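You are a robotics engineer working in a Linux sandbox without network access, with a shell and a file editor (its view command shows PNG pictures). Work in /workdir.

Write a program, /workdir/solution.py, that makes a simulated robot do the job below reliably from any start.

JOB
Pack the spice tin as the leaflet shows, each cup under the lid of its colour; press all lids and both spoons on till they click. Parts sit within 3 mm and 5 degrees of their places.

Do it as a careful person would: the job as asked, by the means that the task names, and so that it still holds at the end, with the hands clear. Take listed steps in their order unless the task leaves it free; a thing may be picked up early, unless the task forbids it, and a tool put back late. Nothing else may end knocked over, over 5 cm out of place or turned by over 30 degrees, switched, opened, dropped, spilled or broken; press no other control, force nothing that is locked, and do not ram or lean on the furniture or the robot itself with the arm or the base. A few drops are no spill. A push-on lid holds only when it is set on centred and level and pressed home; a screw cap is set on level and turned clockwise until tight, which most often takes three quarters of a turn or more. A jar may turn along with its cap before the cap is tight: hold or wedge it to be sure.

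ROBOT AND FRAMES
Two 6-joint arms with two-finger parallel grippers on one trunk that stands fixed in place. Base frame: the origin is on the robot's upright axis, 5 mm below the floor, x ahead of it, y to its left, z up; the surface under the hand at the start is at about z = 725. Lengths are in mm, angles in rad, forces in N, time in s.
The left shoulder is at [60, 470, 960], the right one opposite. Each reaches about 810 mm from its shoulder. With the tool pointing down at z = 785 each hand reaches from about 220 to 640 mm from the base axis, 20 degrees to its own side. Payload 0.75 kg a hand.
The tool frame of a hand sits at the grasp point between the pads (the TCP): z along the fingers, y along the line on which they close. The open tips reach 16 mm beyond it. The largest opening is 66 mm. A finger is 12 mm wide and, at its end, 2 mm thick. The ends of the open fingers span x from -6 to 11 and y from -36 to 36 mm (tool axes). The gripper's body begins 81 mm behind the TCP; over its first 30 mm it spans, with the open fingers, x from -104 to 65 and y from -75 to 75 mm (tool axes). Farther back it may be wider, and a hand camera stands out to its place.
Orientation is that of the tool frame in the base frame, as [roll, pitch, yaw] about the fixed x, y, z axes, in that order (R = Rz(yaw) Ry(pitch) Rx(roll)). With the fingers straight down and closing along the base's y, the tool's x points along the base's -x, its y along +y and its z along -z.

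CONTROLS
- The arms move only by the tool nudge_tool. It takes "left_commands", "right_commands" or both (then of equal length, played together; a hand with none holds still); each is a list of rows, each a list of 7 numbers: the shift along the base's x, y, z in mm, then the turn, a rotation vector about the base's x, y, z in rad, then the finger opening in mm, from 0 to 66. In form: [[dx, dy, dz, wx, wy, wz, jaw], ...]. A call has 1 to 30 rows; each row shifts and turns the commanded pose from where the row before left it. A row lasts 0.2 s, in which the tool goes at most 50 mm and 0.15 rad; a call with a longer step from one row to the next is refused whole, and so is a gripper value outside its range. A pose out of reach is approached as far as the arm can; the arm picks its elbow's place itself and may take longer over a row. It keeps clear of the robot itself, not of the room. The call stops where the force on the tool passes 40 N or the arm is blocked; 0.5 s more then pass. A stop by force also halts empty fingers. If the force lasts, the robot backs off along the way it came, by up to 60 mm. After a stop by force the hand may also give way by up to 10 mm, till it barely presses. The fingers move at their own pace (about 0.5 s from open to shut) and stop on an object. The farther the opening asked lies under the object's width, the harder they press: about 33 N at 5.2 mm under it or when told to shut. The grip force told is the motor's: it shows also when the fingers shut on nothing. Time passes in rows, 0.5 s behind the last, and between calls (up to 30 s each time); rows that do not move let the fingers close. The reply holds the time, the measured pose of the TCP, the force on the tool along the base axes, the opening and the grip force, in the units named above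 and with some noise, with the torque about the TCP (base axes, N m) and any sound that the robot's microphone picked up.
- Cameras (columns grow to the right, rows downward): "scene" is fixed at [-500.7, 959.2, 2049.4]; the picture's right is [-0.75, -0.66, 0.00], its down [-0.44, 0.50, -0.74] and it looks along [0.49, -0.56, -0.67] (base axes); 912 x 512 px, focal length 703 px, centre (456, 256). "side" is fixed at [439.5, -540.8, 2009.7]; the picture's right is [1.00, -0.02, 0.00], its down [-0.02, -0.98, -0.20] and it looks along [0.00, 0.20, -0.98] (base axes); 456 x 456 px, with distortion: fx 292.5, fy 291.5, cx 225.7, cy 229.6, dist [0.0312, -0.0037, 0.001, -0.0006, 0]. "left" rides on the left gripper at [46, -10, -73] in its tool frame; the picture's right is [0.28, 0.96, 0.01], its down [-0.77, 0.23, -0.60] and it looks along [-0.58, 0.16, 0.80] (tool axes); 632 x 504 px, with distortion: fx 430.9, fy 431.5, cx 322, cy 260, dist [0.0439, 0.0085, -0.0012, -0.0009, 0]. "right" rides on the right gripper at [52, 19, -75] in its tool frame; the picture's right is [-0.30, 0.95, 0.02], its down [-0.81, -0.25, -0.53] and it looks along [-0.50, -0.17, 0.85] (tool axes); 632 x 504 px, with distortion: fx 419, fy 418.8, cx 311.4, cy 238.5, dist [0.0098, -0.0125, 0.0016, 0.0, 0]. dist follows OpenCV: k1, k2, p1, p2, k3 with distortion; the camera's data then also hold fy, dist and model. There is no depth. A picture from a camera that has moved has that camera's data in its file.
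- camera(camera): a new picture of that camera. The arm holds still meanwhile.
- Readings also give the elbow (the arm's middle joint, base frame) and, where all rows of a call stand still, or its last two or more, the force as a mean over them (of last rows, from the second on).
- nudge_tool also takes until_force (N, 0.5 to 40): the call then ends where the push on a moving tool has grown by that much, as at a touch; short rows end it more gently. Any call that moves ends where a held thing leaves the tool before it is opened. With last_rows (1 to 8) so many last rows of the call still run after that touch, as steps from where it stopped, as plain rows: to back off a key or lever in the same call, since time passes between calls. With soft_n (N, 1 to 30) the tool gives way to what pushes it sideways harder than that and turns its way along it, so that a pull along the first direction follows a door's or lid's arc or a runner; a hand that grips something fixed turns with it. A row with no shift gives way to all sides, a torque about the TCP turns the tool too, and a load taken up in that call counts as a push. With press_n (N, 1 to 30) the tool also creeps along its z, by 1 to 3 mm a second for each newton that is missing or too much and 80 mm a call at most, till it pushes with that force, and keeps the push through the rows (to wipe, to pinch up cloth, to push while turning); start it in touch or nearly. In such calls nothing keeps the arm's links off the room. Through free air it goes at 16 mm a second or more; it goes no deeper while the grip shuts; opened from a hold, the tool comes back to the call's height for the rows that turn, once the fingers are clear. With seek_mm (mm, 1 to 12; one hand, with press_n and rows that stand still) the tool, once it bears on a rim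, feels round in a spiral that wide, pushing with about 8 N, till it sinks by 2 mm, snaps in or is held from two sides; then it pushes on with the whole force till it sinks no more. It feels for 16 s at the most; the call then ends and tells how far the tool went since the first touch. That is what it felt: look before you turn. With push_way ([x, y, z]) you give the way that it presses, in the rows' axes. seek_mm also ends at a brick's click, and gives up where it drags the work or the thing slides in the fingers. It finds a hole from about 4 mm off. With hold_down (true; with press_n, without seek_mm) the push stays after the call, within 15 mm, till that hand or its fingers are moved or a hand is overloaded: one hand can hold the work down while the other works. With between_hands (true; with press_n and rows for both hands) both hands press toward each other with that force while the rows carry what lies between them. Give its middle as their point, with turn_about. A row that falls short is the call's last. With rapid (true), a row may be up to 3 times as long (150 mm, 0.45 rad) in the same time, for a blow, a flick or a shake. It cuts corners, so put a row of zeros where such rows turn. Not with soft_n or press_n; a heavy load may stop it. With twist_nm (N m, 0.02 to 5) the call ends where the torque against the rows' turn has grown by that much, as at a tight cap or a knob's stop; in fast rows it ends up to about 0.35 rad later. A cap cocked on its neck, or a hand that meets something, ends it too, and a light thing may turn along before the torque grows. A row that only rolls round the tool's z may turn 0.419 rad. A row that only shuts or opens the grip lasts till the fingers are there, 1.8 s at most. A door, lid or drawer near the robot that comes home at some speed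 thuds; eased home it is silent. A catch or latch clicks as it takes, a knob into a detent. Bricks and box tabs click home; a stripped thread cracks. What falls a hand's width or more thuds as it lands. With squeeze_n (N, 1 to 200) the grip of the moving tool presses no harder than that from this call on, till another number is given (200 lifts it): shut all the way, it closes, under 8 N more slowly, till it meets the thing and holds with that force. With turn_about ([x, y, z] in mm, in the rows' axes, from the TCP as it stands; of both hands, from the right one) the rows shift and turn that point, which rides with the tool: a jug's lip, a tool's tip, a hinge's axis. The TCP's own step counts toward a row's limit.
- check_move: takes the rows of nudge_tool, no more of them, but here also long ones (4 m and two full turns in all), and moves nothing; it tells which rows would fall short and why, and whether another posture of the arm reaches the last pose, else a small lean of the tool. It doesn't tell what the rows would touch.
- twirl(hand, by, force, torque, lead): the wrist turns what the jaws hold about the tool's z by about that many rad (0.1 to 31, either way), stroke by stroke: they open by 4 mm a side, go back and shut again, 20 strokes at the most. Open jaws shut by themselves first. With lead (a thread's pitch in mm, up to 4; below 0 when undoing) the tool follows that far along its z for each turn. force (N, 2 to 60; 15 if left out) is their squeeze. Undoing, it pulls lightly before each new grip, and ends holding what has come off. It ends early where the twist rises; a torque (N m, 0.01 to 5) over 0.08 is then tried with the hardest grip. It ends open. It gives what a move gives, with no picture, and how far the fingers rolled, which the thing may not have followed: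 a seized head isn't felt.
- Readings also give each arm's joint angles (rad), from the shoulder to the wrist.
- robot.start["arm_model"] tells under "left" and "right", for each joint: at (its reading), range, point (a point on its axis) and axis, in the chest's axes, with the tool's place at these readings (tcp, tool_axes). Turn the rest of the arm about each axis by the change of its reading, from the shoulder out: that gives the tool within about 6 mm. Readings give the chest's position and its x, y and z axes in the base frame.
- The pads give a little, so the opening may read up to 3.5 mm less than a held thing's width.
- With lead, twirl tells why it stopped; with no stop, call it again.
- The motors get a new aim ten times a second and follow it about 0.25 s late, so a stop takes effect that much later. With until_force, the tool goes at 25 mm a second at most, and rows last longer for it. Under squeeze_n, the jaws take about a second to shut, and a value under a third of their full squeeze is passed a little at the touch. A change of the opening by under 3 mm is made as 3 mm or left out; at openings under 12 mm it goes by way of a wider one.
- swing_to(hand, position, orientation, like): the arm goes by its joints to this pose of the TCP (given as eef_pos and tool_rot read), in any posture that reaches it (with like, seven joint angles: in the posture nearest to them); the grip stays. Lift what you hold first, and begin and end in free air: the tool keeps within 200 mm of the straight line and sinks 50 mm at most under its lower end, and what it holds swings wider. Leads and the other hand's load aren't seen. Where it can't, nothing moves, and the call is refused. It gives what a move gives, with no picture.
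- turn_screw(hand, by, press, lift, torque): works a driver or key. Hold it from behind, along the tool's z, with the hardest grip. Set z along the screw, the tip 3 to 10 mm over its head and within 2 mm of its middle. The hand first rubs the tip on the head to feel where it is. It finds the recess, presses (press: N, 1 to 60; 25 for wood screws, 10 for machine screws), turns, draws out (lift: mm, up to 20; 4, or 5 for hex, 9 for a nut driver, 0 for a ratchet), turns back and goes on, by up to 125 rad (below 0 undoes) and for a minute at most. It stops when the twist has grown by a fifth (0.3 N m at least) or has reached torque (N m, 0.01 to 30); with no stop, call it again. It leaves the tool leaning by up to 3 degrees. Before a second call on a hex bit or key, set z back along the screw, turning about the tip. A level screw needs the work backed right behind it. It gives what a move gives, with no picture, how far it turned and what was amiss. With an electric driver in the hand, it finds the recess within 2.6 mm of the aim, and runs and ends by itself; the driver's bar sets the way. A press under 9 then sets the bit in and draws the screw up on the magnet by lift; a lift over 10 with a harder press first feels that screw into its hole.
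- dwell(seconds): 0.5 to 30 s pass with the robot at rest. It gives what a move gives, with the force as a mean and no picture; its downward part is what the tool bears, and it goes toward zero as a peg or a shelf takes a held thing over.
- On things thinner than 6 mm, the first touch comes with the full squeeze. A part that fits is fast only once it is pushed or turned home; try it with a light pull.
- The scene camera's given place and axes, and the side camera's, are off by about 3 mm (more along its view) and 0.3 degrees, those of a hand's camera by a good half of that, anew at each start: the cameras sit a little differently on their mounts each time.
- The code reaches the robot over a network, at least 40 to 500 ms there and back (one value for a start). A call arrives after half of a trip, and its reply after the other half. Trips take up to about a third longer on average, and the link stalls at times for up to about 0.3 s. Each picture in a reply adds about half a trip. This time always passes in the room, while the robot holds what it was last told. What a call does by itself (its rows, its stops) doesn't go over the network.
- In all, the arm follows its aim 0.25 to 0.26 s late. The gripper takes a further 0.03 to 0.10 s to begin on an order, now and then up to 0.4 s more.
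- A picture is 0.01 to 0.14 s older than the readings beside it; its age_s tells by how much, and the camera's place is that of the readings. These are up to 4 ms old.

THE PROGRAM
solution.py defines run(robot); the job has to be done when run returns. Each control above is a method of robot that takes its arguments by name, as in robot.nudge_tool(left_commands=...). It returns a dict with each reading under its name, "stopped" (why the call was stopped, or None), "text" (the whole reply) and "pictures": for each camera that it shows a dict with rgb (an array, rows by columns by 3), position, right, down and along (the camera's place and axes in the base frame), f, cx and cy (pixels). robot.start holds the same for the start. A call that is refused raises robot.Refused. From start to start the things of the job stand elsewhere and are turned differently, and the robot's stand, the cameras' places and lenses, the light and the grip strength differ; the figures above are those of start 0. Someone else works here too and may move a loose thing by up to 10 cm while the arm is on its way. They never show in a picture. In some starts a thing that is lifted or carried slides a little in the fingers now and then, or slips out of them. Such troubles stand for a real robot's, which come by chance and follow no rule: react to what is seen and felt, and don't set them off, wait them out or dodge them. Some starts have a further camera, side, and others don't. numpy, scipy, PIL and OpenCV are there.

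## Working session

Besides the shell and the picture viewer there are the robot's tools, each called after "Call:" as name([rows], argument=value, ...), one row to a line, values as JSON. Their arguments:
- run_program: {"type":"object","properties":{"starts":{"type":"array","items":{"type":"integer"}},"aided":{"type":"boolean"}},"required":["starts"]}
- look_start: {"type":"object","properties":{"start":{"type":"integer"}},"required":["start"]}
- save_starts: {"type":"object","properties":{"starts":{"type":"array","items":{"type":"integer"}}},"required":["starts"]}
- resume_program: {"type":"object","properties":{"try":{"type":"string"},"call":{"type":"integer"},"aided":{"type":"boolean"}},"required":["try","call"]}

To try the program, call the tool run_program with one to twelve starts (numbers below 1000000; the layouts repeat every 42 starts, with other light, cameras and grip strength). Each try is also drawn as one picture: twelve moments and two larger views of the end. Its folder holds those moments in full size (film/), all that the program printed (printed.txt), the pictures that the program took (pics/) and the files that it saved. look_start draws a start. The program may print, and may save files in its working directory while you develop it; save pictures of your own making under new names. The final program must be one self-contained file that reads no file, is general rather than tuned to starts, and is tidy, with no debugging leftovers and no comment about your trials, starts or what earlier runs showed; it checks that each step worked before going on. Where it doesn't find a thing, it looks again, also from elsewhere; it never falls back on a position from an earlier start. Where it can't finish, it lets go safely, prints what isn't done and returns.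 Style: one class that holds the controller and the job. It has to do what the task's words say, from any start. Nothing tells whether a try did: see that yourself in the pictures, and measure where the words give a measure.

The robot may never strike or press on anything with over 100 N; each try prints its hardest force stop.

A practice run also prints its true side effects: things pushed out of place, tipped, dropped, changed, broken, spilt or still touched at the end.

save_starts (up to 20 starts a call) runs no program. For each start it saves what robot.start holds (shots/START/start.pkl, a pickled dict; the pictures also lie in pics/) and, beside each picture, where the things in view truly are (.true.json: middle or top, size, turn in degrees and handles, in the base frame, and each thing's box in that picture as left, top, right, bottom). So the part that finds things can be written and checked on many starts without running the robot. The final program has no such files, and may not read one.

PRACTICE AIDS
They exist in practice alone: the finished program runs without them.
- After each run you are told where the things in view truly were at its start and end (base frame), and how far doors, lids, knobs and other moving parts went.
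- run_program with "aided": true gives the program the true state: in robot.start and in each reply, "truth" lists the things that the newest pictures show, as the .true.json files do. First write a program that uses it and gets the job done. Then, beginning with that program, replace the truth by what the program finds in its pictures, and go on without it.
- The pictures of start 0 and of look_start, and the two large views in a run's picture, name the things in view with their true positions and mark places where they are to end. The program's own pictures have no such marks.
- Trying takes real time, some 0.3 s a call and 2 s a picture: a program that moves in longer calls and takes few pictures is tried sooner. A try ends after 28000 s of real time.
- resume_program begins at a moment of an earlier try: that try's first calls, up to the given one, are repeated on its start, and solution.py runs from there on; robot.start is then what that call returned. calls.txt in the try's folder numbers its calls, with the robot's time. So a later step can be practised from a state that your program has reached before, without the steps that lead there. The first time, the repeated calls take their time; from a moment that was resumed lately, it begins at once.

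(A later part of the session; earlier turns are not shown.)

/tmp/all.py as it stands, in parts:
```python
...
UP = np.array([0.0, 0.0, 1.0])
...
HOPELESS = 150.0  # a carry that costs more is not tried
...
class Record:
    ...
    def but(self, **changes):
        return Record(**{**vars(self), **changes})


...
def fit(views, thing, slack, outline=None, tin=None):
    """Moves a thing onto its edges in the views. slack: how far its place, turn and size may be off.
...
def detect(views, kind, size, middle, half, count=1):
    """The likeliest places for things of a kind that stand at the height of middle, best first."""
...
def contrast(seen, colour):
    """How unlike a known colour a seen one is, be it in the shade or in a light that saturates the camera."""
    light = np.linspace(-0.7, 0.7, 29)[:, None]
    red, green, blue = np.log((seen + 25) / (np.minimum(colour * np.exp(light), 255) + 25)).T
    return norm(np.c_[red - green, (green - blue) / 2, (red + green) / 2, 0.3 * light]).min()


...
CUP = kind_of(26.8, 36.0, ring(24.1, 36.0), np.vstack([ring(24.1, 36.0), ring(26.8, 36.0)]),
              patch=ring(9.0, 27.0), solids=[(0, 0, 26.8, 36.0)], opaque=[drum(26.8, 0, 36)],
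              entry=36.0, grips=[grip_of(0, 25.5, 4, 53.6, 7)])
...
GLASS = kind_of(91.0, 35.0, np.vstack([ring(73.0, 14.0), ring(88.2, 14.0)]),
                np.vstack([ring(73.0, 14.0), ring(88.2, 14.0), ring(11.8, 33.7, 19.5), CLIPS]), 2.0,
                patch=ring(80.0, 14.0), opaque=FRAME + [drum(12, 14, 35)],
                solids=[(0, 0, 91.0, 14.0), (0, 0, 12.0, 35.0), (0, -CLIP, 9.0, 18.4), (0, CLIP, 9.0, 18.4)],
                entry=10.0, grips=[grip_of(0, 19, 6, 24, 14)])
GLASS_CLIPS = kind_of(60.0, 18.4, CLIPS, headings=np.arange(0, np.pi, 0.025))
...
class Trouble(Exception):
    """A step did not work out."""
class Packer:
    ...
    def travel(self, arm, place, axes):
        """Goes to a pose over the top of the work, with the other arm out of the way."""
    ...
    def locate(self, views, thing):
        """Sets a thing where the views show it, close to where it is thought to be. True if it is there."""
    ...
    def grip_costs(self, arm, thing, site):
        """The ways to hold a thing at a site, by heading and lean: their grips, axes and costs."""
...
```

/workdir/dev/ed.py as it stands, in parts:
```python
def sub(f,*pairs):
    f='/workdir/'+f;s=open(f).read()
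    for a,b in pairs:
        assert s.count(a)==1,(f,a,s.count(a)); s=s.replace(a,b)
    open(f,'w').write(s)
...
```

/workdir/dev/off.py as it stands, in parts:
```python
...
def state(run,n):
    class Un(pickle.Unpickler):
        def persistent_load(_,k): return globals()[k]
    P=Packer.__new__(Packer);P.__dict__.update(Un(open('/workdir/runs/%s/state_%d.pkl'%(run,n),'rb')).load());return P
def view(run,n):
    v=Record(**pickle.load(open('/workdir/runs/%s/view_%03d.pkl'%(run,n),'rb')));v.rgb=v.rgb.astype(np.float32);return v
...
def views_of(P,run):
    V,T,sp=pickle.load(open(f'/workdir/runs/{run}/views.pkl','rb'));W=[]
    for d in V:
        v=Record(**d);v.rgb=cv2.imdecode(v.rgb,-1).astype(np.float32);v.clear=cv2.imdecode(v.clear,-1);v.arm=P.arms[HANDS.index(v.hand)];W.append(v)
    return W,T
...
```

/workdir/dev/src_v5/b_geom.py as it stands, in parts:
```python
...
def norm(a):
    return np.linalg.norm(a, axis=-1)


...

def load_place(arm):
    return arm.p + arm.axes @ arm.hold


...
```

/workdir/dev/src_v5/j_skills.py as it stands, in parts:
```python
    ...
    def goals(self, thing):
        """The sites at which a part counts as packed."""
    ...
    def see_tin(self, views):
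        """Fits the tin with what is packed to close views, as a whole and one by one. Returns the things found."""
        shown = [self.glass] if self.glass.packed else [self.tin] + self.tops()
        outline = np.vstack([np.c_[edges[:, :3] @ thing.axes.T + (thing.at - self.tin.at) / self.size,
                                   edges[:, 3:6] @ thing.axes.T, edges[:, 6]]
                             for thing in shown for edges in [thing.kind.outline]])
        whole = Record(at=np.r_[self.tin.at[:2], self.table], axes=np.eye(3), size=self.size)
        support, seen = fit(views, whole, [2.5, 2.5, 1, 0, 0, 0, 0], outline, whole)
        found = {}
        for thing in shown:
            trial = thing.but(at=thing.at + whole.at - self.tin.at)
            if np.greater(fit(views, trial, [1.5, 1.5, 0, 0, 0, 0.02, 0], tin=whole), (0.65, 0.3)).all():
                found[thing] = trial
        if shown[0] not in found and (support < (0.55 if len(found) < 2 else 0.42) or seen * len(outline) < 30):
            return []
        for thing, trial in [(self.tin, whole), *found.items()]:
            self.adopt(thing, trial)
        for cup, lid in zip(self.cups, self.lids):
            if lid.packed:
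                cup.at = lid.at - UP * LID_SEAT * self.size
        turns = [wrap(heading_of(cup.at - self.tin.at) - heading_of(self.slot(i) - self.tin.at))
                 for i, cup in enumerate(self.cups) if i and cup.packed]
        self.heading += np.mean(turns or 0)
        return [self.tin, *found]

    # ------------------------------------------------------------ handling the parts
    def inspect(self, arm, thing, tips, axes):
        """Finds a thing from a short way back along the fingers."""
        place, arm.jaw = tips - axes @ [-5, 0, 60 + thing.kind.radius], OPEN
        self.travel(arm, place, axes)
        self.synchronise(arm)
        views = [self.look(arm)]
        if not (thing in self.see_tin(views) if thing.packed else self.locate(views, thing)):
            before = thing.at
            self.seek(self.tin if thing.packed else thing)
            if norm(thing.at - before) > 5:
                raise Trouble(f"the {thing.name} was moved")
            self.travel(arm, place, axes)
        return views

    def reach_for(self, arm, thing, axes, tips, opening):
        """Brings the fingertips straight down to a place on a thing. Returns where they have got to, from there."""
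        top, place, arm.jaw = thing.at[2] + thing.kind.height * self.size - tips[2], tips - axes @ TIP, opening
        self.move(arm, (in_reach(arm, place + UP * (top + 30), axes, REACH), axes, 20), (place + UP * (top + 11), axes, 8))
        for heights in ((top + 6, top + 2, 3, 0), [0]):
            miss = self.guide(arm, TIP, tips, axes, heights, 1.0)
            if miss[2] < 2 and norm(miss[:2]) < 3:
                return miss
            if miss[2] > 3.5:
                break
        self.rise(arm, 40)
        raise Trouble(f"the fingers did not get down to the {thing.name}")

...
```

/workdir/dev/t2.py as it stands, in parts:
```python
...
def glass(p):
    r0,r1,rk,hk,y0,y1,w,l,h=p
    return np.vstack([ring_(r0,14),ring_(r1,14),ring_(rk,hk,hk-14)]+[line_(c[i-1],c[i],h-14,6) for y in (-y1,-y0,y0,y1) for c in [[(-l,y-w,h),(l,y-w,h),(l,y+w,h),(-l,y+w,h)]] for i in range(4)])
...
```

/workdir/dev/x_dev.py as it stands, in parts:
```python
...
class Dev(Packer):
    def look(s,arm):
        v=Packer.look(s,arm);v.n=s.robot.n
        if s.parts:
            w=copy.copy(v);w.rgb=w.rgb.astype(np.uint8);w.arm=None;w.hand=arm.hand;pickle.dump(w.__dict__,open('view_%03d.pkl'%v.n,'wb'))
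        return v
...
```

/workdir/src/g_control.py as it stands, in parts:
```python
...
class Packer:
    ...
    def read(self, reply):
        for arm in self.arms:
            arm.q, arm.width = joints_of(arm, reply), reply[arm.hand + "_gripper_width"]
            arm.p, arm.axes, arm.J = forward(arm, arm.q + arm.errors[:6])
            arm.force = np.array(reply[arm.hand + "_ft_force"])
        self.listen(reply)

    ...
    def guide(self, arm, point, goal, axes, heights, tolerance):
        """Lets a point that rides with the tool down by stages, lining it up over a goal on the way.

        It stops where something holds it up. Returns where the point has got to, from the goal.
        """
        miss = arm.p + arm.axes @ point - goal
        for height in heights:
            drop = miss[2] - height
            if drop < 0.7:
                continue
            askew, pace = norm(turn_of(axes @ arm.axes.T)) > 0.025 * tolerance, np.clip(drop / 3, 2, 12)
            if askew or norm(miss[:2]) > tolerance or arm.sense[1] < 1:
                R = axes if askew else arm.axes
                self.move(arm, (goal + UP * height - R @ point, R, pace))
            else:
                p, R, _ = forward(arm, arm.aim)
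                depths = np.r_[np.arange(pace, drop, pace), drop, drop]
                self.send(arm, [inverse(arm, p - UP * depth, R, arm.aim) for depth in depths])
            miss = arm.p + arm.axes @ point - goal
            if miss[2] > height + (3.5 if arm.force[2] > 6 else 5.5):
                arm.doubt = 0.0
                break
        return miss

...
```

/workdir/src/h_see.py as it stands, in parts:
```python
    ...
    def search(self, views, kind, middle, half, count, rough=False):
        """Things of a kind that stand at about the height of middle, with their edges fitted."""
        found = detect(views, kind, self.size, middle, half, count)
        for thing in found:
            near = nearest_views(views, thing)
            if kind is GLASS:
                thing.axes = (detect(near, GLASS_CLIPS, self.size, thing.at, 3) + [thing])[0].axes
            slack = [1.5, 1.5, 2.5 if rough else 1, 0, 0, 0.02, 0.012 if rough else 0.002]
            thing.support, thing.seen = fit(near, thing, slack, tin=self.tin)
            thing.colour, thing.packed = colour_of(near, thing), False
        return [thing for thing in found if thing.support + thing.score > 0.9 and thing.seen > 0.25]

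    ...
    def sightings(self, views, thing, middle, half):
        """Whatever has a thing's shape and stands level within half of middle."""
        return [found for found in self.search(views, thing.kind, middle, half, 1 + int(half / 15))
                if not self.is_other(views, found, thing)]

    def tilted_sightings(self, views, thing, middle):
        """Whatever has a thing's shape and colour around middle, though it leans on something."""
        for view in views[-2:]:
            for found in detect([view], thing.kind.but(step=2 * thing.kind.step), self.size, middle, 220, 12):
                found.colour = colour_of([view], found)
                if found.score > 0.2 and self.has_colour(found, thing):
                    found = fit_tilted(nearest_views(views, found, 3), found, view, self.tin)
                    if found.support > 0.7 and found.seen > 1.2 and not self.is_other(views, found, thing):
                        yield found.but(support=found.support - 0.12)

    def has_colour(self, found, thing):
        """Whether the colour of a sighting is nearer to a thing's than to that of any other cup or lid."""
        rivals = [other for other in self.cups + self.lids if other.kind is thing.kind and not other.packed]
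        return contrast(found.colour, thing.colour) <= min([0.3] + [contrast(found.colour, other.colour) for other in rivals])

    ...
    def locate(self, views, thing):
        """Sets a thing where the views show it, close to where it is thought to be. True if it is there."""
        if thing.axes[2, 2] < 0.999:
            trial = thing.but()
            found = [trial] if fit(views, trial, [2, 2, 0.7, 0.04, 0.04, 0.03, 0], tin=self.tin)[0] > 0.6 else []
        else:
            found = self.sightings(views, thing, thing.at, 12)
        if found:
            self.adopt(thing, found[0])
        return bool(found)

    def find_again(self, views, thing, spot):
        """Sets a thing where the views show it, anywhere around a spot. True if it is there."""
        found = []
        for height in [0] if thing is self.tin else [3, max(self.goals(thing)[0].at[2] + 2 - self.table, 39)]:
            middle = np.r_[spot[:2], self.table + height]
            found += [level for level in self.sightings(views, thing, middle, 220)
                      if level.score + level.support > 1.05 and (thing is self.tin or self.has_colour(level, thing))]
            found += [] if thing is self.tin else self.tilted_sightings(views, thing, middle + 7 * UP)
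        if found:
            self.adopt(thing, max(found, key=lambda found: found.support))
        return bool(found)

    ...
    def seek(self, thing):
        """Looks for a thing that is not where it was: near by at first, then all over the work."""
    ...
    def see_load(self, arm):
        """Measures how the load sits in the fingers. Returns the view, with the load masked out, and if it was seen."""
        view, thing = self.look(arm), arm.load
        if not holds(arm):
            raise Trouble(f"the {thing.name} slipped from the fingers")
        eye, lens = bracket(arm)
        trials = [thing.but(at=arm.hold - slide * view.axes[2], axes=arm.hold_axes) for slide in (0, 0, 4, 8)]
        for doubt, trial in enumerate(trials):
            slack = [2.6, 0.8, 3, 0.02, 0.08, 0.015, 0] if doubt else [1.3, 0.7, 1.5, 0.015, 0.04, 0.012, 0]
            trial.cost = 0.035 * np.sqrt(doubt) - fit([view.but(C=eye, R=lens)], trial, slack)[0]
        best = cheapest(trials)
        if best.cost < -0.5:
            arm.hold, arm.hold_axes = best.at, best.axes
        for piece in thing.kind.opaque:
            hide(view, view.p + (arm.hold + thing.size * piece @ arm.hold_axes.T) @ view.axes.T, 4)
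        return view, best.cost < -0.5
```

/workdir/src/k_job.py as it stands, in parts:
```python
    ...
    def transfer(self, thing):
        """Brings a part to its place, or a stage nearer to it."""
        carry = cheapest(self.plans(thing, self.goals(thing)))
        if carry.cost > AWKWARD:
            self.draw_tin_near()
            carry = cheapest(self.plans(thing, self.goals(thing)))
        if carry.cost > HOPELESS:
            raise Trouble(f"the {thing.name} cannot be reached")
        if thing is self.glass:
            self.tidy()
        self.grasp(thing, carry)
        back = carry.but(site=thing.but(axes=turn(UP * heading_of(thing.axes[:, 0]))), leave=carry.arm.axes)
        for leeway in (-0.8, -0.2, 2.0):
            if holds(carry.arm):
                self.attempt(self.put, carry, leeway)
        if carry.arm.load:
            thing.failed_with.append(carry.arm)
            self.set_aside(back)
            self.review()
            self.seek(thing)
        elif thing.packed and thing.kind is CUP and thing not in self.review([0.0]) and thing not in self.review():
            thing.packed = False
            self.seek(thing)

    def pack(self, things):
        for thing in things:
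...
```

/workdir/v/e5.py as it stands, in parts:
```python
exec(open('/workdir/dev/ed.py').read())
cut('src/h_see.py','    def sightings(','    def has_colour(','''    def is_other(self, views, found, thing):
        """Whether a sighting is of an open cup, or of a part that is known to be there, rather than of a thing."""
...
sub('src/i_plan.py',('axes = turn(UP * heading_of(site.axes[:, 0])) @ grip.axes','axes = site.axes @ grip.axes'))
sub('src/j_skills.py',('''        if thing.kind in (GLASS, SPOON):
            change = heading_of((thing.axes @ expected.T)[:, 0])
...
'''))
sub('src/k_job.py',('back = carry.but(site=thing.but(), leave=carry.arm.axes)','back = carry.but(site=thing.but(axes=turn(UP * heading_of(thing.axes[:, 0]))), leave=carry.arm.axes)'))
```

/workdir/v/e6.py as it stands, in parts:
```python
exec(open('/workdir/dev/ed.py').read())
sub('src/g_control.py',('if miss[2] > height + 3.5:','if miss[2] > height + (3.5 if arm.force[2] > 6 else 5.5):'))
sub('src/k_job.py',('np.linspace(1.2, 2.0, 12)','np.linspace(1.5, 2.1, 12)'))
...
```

View /workdir/v/a.png

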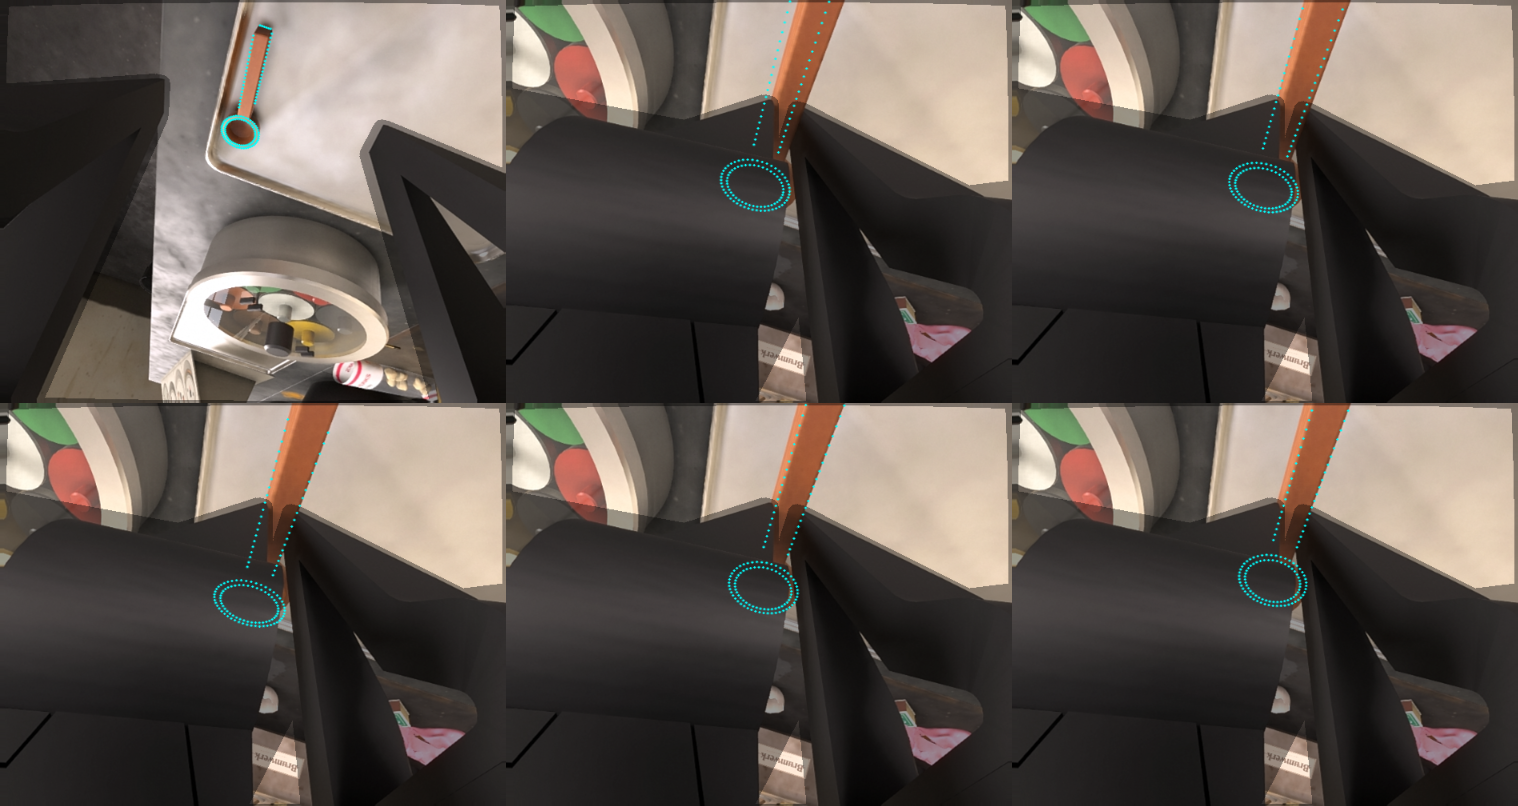

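```bash
cd /workdir; cat > /tmp/e.py <<'E'
exec(open('/workdir/dev/ed.py').read())
sub('src/h_see.py',('''            if kind is GLASS:
                thing.axes = (detect(near, GLASS_CLIPS, self.size, thing.at, 3) + [thing])[0].axes
''','''            if kind is GLASS:
                thing.axes = (detect(near, GLASS_CLIPS, self.size, thing.at, 3) + [thing])[0].axes
            if kind is CUP:  # the spice's edge looks like the rim's inner one, but has no outer one beside it
                thing.at = (detect(near, CUP.but(mark=CUP.outline), self.size, thing.at, 14) + [thing])[0].at
'''),
('''        if thing.axes[2, 2] < 0.999:
            trial = thing.but()
            found = [trial] if fit(views, trial, [2, 2, 0.7, 0.04, 0.04, 0.03, 0], tin=self.tin)[0] > 0.6 else []
        else:
            found = self.sightings(views, thing, thing.at, 12)
''','''        if thing.axes[2, 2] < 0.999:
            trial = thing.but()
            found = [trial] if fit(views, trial, [2, 2, 0.7, 0.04, 0.04, 0.03, 0], tin=self.tin)[0] > 0.6 else []
        else:
            found = self.sightings(views, thing, thing.at, 12)
'''),
('''        if best.cost < -0.5:
''','''        if best.cost < -0.5 and arm.grip is thing.kind.grips[0]:
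'''),
('''            found += [] if thing is self.tin else self.tilted_sightings(views, thing, middle + 7 * UP)
''','''            found += [] if thing is self.tin else self.tilted_sightings(views, thing, middle + 7 * UP)
'''),
('''                        yield found.but(support=found.support - 0.12)
''','''                        found.support, found.packed = found.support - 0.12, False
                        if any(self.grip_costs(arm, thing, found).costs.min() < HOPELESS for arm in self.arms):
                            yield found
'''))
sub('src/b_geom.py',('''def load_place(arm):''','''def held_up(arm, shortfall):
    """Whether more than its joints' friction has kept an arm so far above where it was sent."""
    return shortfall > (3.5 if arm.force[2] > 6 else 5.5)


def load_place(arm):'''))
sub('src/g_control.py',('if miss[2] > height + (3.5 if arm.force[2] > 6 else 5.5):','if held_up(arm, miss[2] - height):'))
sub('src/j_skills.py',('if miss[2] > 3.5:','if held_up(arm, miss[2]):'),
('''        found = {}
        for thing in shown:
            trial = thing.but(at=thing.at + whole.at - self.tin.at)
            if np.greater(fit(views, trial, [1.5, 1.5, 0, 0, 0, 0.02, 0], tin=whole), (0.65, 0.3)).all():
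                found[thing] = trial
''','''        trials = {thing: thing.but(at=thing.at + whole.at - self.tin.at) for thing in shown}
        for trial in trials.values():
            trial.support, trial.seen = fit(views, trial, [1.5, 1.5, 0, 0, 0, 0.02, 0], tin=whole)
        found = {thing: trial for thing, trial in trials.items() if trial.support > 0.65 and trial.seen > 0.3}
'''),('''        return [self.tin, *found]
''','''        return [self.tin] + [thing for thing, trial in trials.items() if trial.support > 0.48 and trial.seen > 0.3]
'''))
sub('src/k_job.py',('''            thing.packed = False
            self.seek(thing)
''','''            thing.packed = False
            self.seek(thing)
            thing.packed = bool(norm(thing.at - self.goals(thing)[0].at) < 3 and thing.axes[2, 2] > 0.999)
'''))
E
python /tmp/e.py; grep -n "see_tin" src/*.py; cat > /tmp/c.py <<'E'
exec(open('/workdir/dev/off.py').read())
for run,s,n in (('054_start109',66,83),('054_start109',118,121),('054_start87',66,97)):
    P=state(run,s);t=P.cups[0];print([(g.support,g.score,g.at-t.at) for g in P.sightings([view(run,n)],t,t.at,12)])
run='054_start134'
for ns in ((151,153),(192,194),(192,194,196,198)):
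    P=state(run,153);t=P.cups[0];V=[view(run,n) for n in ns];m=np.r_[t.at[:2],P.table+3]
    print([('%.2f %.2f'%(g.support,g.score),g.at-t.at,'%.2f'%contrast(g.colour,t.colour)) for g in P.search(V,CUP,m,220,15)])
    print([('%.2f %.2f'%(g.support,g.seen),g.at-t.at,g.axes[2,2]) for g in P.tilted_sightings(V,t,m+7*UP)])
    print([('%.2f'%g.score,g.at-t.at) for g in detect(V,CUP,P.size,m,20)])
E
python /tmp/c.py
```

```text
src/j_skills.py:39:    def see_tin(self, views):
src/j_skills.py:71:        if not (thing in self.see_tin(views) if thing.packed else self.locate(views, thing)):
src/j_skills.py:156:            if not self.see_tin([view]):
src/j_skills.py:219:        self.see_tin(self.inspect(arm, spoon, spoon.at + top, axes))
src/k_job.py:70:        found = self.see_tin(self.look_at_tin(swings))
src/k_job.py:73:            found = self.see_tin(self.look_at_tin())
[(np.float64(0.9142857142857143), np.float64(0.5990681648254395), array([ 0.23, -0.1 , -1.06]))]
[(np.float64(0.9285714285714286), np.float64(0.6133408546447754), array([ 0.39, -0.07, -0.7 ]))]
[(np.float64(0.9571428571428572), np.float64(0.5739408135414124), array([-0.43,  0.24,  0.91]))]
[('0.56 0.51', array([-0.04, -0.05,  0.07]), '0.04'), ('0.85 0.39', array([ 105.14, -198.14,   -1.28]), '0.70')]
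[]
[('0.51', array([ 3.  ,  3.  , -1.18]))]
[('0.55 0.49', array([ 0.24,  0.8 , -0.18]), '0.01'), ('0.83 0.42', array([ 105.11, -197.96,   -1.33]), '0.69')]
[]
[('0.49', array([ 3.  ,  4.  , -1.18]))]
[('0.55 0.50', array([ 0.26,  0.84, -0.13]), '0.01'), ('0.85 0.41', array([ 105.26, -198.01,   -1.35]), '0.69')]
[]
[('0.50', array([ 3.  ,  4.  , -1.18]))]
```

```bash
cd /workdir; cat > /tmp/e.py <<'E'
exec(open('/workdir/dev/ed.py').read())
sub('src/h_see.py',('''                      if level.score + level.support > 1.05 and (thing is self.tin or self.has_colour(level, thing))]
''','''                      if (level.score + level.support > 1.05 or norm(level.at - thing.at) < 12)
                      and (thing is self.tin or self.has_colour(level, thing))]
'''))
E
python /tmp/e.py; cat > /tmp/c.py <<'E'
exec(open('/workdir/dev/off.py').read())
import os,re
for run in sorted(r for r in os.listdir('/workdir/runs') if re.match('05[234]_',r)):
    P=state(run,66);V,T=views_of(P,run)
    f=P.search(V,CUP,np.r_[P.trays[0].at[:2],P.table+4],260,9,True)
    print(run,len(f),'%.2f'%max(min(norm((g.at-c.at)[:2]) for g in f) for c in P.cups),'cups %.2f'%min(g.score+g.support for g in f),'lids %.2f'%min(g.score+g.support for g in P.lids),'glass %.2f'%(P.glass.score+P.glass.support),'spoons %.2f'%min(g.score+g.support for g in P.spoons),flush=True)
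E
(OMP_NUM_THREADS=1 timeout 560 python /tmp/c.py > /tmp/p0.txt 2>&1 & OMP_NUM_THREADS=1 timeout 560 python dev/a_white.py '05[2-4]_' | grep -v "^\(col\|pos\|prior\|neg\)" > /tmp/p1.txt; wait); cat /tmp/p0.txt /tmp/p1.txt
```

```text
052_start31 7 0.05 cups 1.38 lids 1.40 glass 1.57 spoons 1.25
052_start32 7 0.04 cups 1.47 lids 1.54 glass 1.57 spoons 1.41
052_start33 7 0.08 cups 1.46 lids 1.53 glass 1.57 spoons 1.42
052_start36 7 0.38 cups 1.29 lids 1.23 glass 1.42 spoons 1.31
052_start37 7 0.05 cups 1.33 lids 1.46 glass 1.62 spoons 1.43
052_start38 7 0.17 cups 1.40 lids 1.51 glass 1.52 spoons 1.35
052_start39 7 0.08 cups 1.27 lids 1.44 glass 1.54 spoons 1.22
052_start45 7 0.04 cups 1.42 lids 1.45 glass 1.54 spoons 1.28
052_start52 7 0.12 cups 1.31 lids 1.57 glass 1.52 spoons 1.28
052_start53 7 0.02 cups 1.55 lids 1.58 glass 1.65 spoons 1.37
052_start57 7 0.05 cups 1.42 lids 1.28 glass 1.49 spoons 1.31
052_start58 7 0.03 cups 1.48 lids 1.49 glass 1.55 spoons 1.48
053_start31 7 0.06 cups 1.39 lids 1.43 glass 1.55 spoons 1.28
053_start42 7 0.09 cups 1.48 lids 1.49 glass 1.63 spoons 1.42
053_start53 7 0.04 cups 1.52 lids 1.57 glass 1.65 spoons 1.34
053_start56 7 0.02 cups 1.51 lids 1.51 glass 1.60 spoons 1.32
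053_start61 7 0.03 cups 1.54 lids 1.51 glass 1.63 spoons 1.41
053_start66 7 0.20 cups 1.26 lids 1.43 glass 1.57 spoons 1.24
053_start67 7 0.28 cups 1.38 lids 1.59 glass 1.56 spoons 1.27
053_start68 7 0.01 cups 1.52 lids 1.41 glass 1.59 spoons 1.36
053_start69 7 0.14 cups 1.26 lids 1.48 glass 1.53 spoons 1.35
053_start70 7 0.14 cups 1.50 lids 1.52 glass 1.59 spoons 1.34
053_start73 7 0.14 cups 1.54 lids 1.56 glass 1.66 spoons 1.33
053_start92 7 0.09 cups 1.35 lids 1.51 glass 1.56 spoons 1.32
054_start108 7 0.06 cups 1.53 lids 1.52 glass 1.56 spoons 1.42
054_start109 7 0.25 cups 1.38 lids 1.61 glass 1.58 spoons 1.33
054_start110 7 0.03 cups 1.58 lids 1.47 glass 1.61 spoons 1.38
054_start111 7 0.20 cups 1.25 lids 1.44 glass 1.47 spoons 1.39
054_start112 7 0.08 cups 1.52 lids 1.60 glass 1.66 spoons 1.32
054_start115 7 0.03 cups 1.42 lids 1.52 glass 1.56 spoons 1.33
054_start134 7 0.17 cups 1.21 lids 1.44 glass 1.48 spoons 1.24
054_start157 7 0.08 cups 1.39 lids 1.39 glass 1.60 spoons 1.34
054_start60 7 0.06 cups 1.22 lids 1.52 glass 1.54 spoons 1.41
054_start84 7 0.06 cups 1.38 lids 1.49 glass 1.56 spoons 1.40
054_start87 7 0.08 cups 1.29 lids 1.53 glass 1.55 spoons 1.31
054_start98 7 0.02 cups 1.37 lids 1.51 glass 1.52 spoons 1.20
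052_start31 160 black cup prior 0.10 [-2.03 -0.25 -0.77] []
052_start38 223 green cup prior 0.11 [ 1.08 -0.48  0.53] []
052_start39 146 black cup prior 0.05 [ 1.29 -1.13  0.15] []
052_start52 233 red cup prior 0.02 [-1.23  1.77  0.06] []
053_start56 456 red lid prior 0.22 [1.27 0.22 0.7 ] []
053_start61 94 white cup prior 0.20 [-2.68 -0.09 -1.65] []
053_start67 128 yellow cup prior 0.14 [-1.98  1.52 -0.68] []
053_start70 94 white cup prior 0.13 [-0.33 -5.29 -0.74] [('0.90 0.14', array([  2.5 , -28.75,   0.08]))]
054_start108 575 green lid prior 0.01 [ 1.83 -0.44  0.33] []
054_start87 171 black cup prior 0.06 [-1.29 -1.99 -0.64] []
tin 245 med 0.81 0.58(73:292) 0.60(110:100) 0.60(73:233) 0.62(73:181)
```

```bash
cd /workdir; cat > /tmp/e.py <<'E'
exec(open('/workdir/dev/ed.py').read())
sub('src/j_skills.py',('''        views = [self.look(arm)]
        if not (thing in self.see_tin(views) if thing.packed else self.locate(views, thing)):
            before = thing.at
            self.seek(self.tin if thing.packed else thing)
            if norm(thing.at - before) > 5:
                raise Trouble(f"the {thing.name} was moved")
            self.travel(arm, place, axes)
        return views
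''','''        views, before = [self.look(arm)], thing.at
        found = thing in self.see_tin(views) if thing.packed else self.locate(views, thing)
        if not found:
            self.seek(self.tin if thing.packed else thing)
        if norm(thing.at - before) > (10 if found else 5):
            raise Trouble(f"the {thing.name} was moved")
        if not found:
            self.travel(arm, place, axes)
        return views
'''))
E
python /tmp/e.py && python dev/build.py x_dev.py x_log.py
```

```text
(no output)
```

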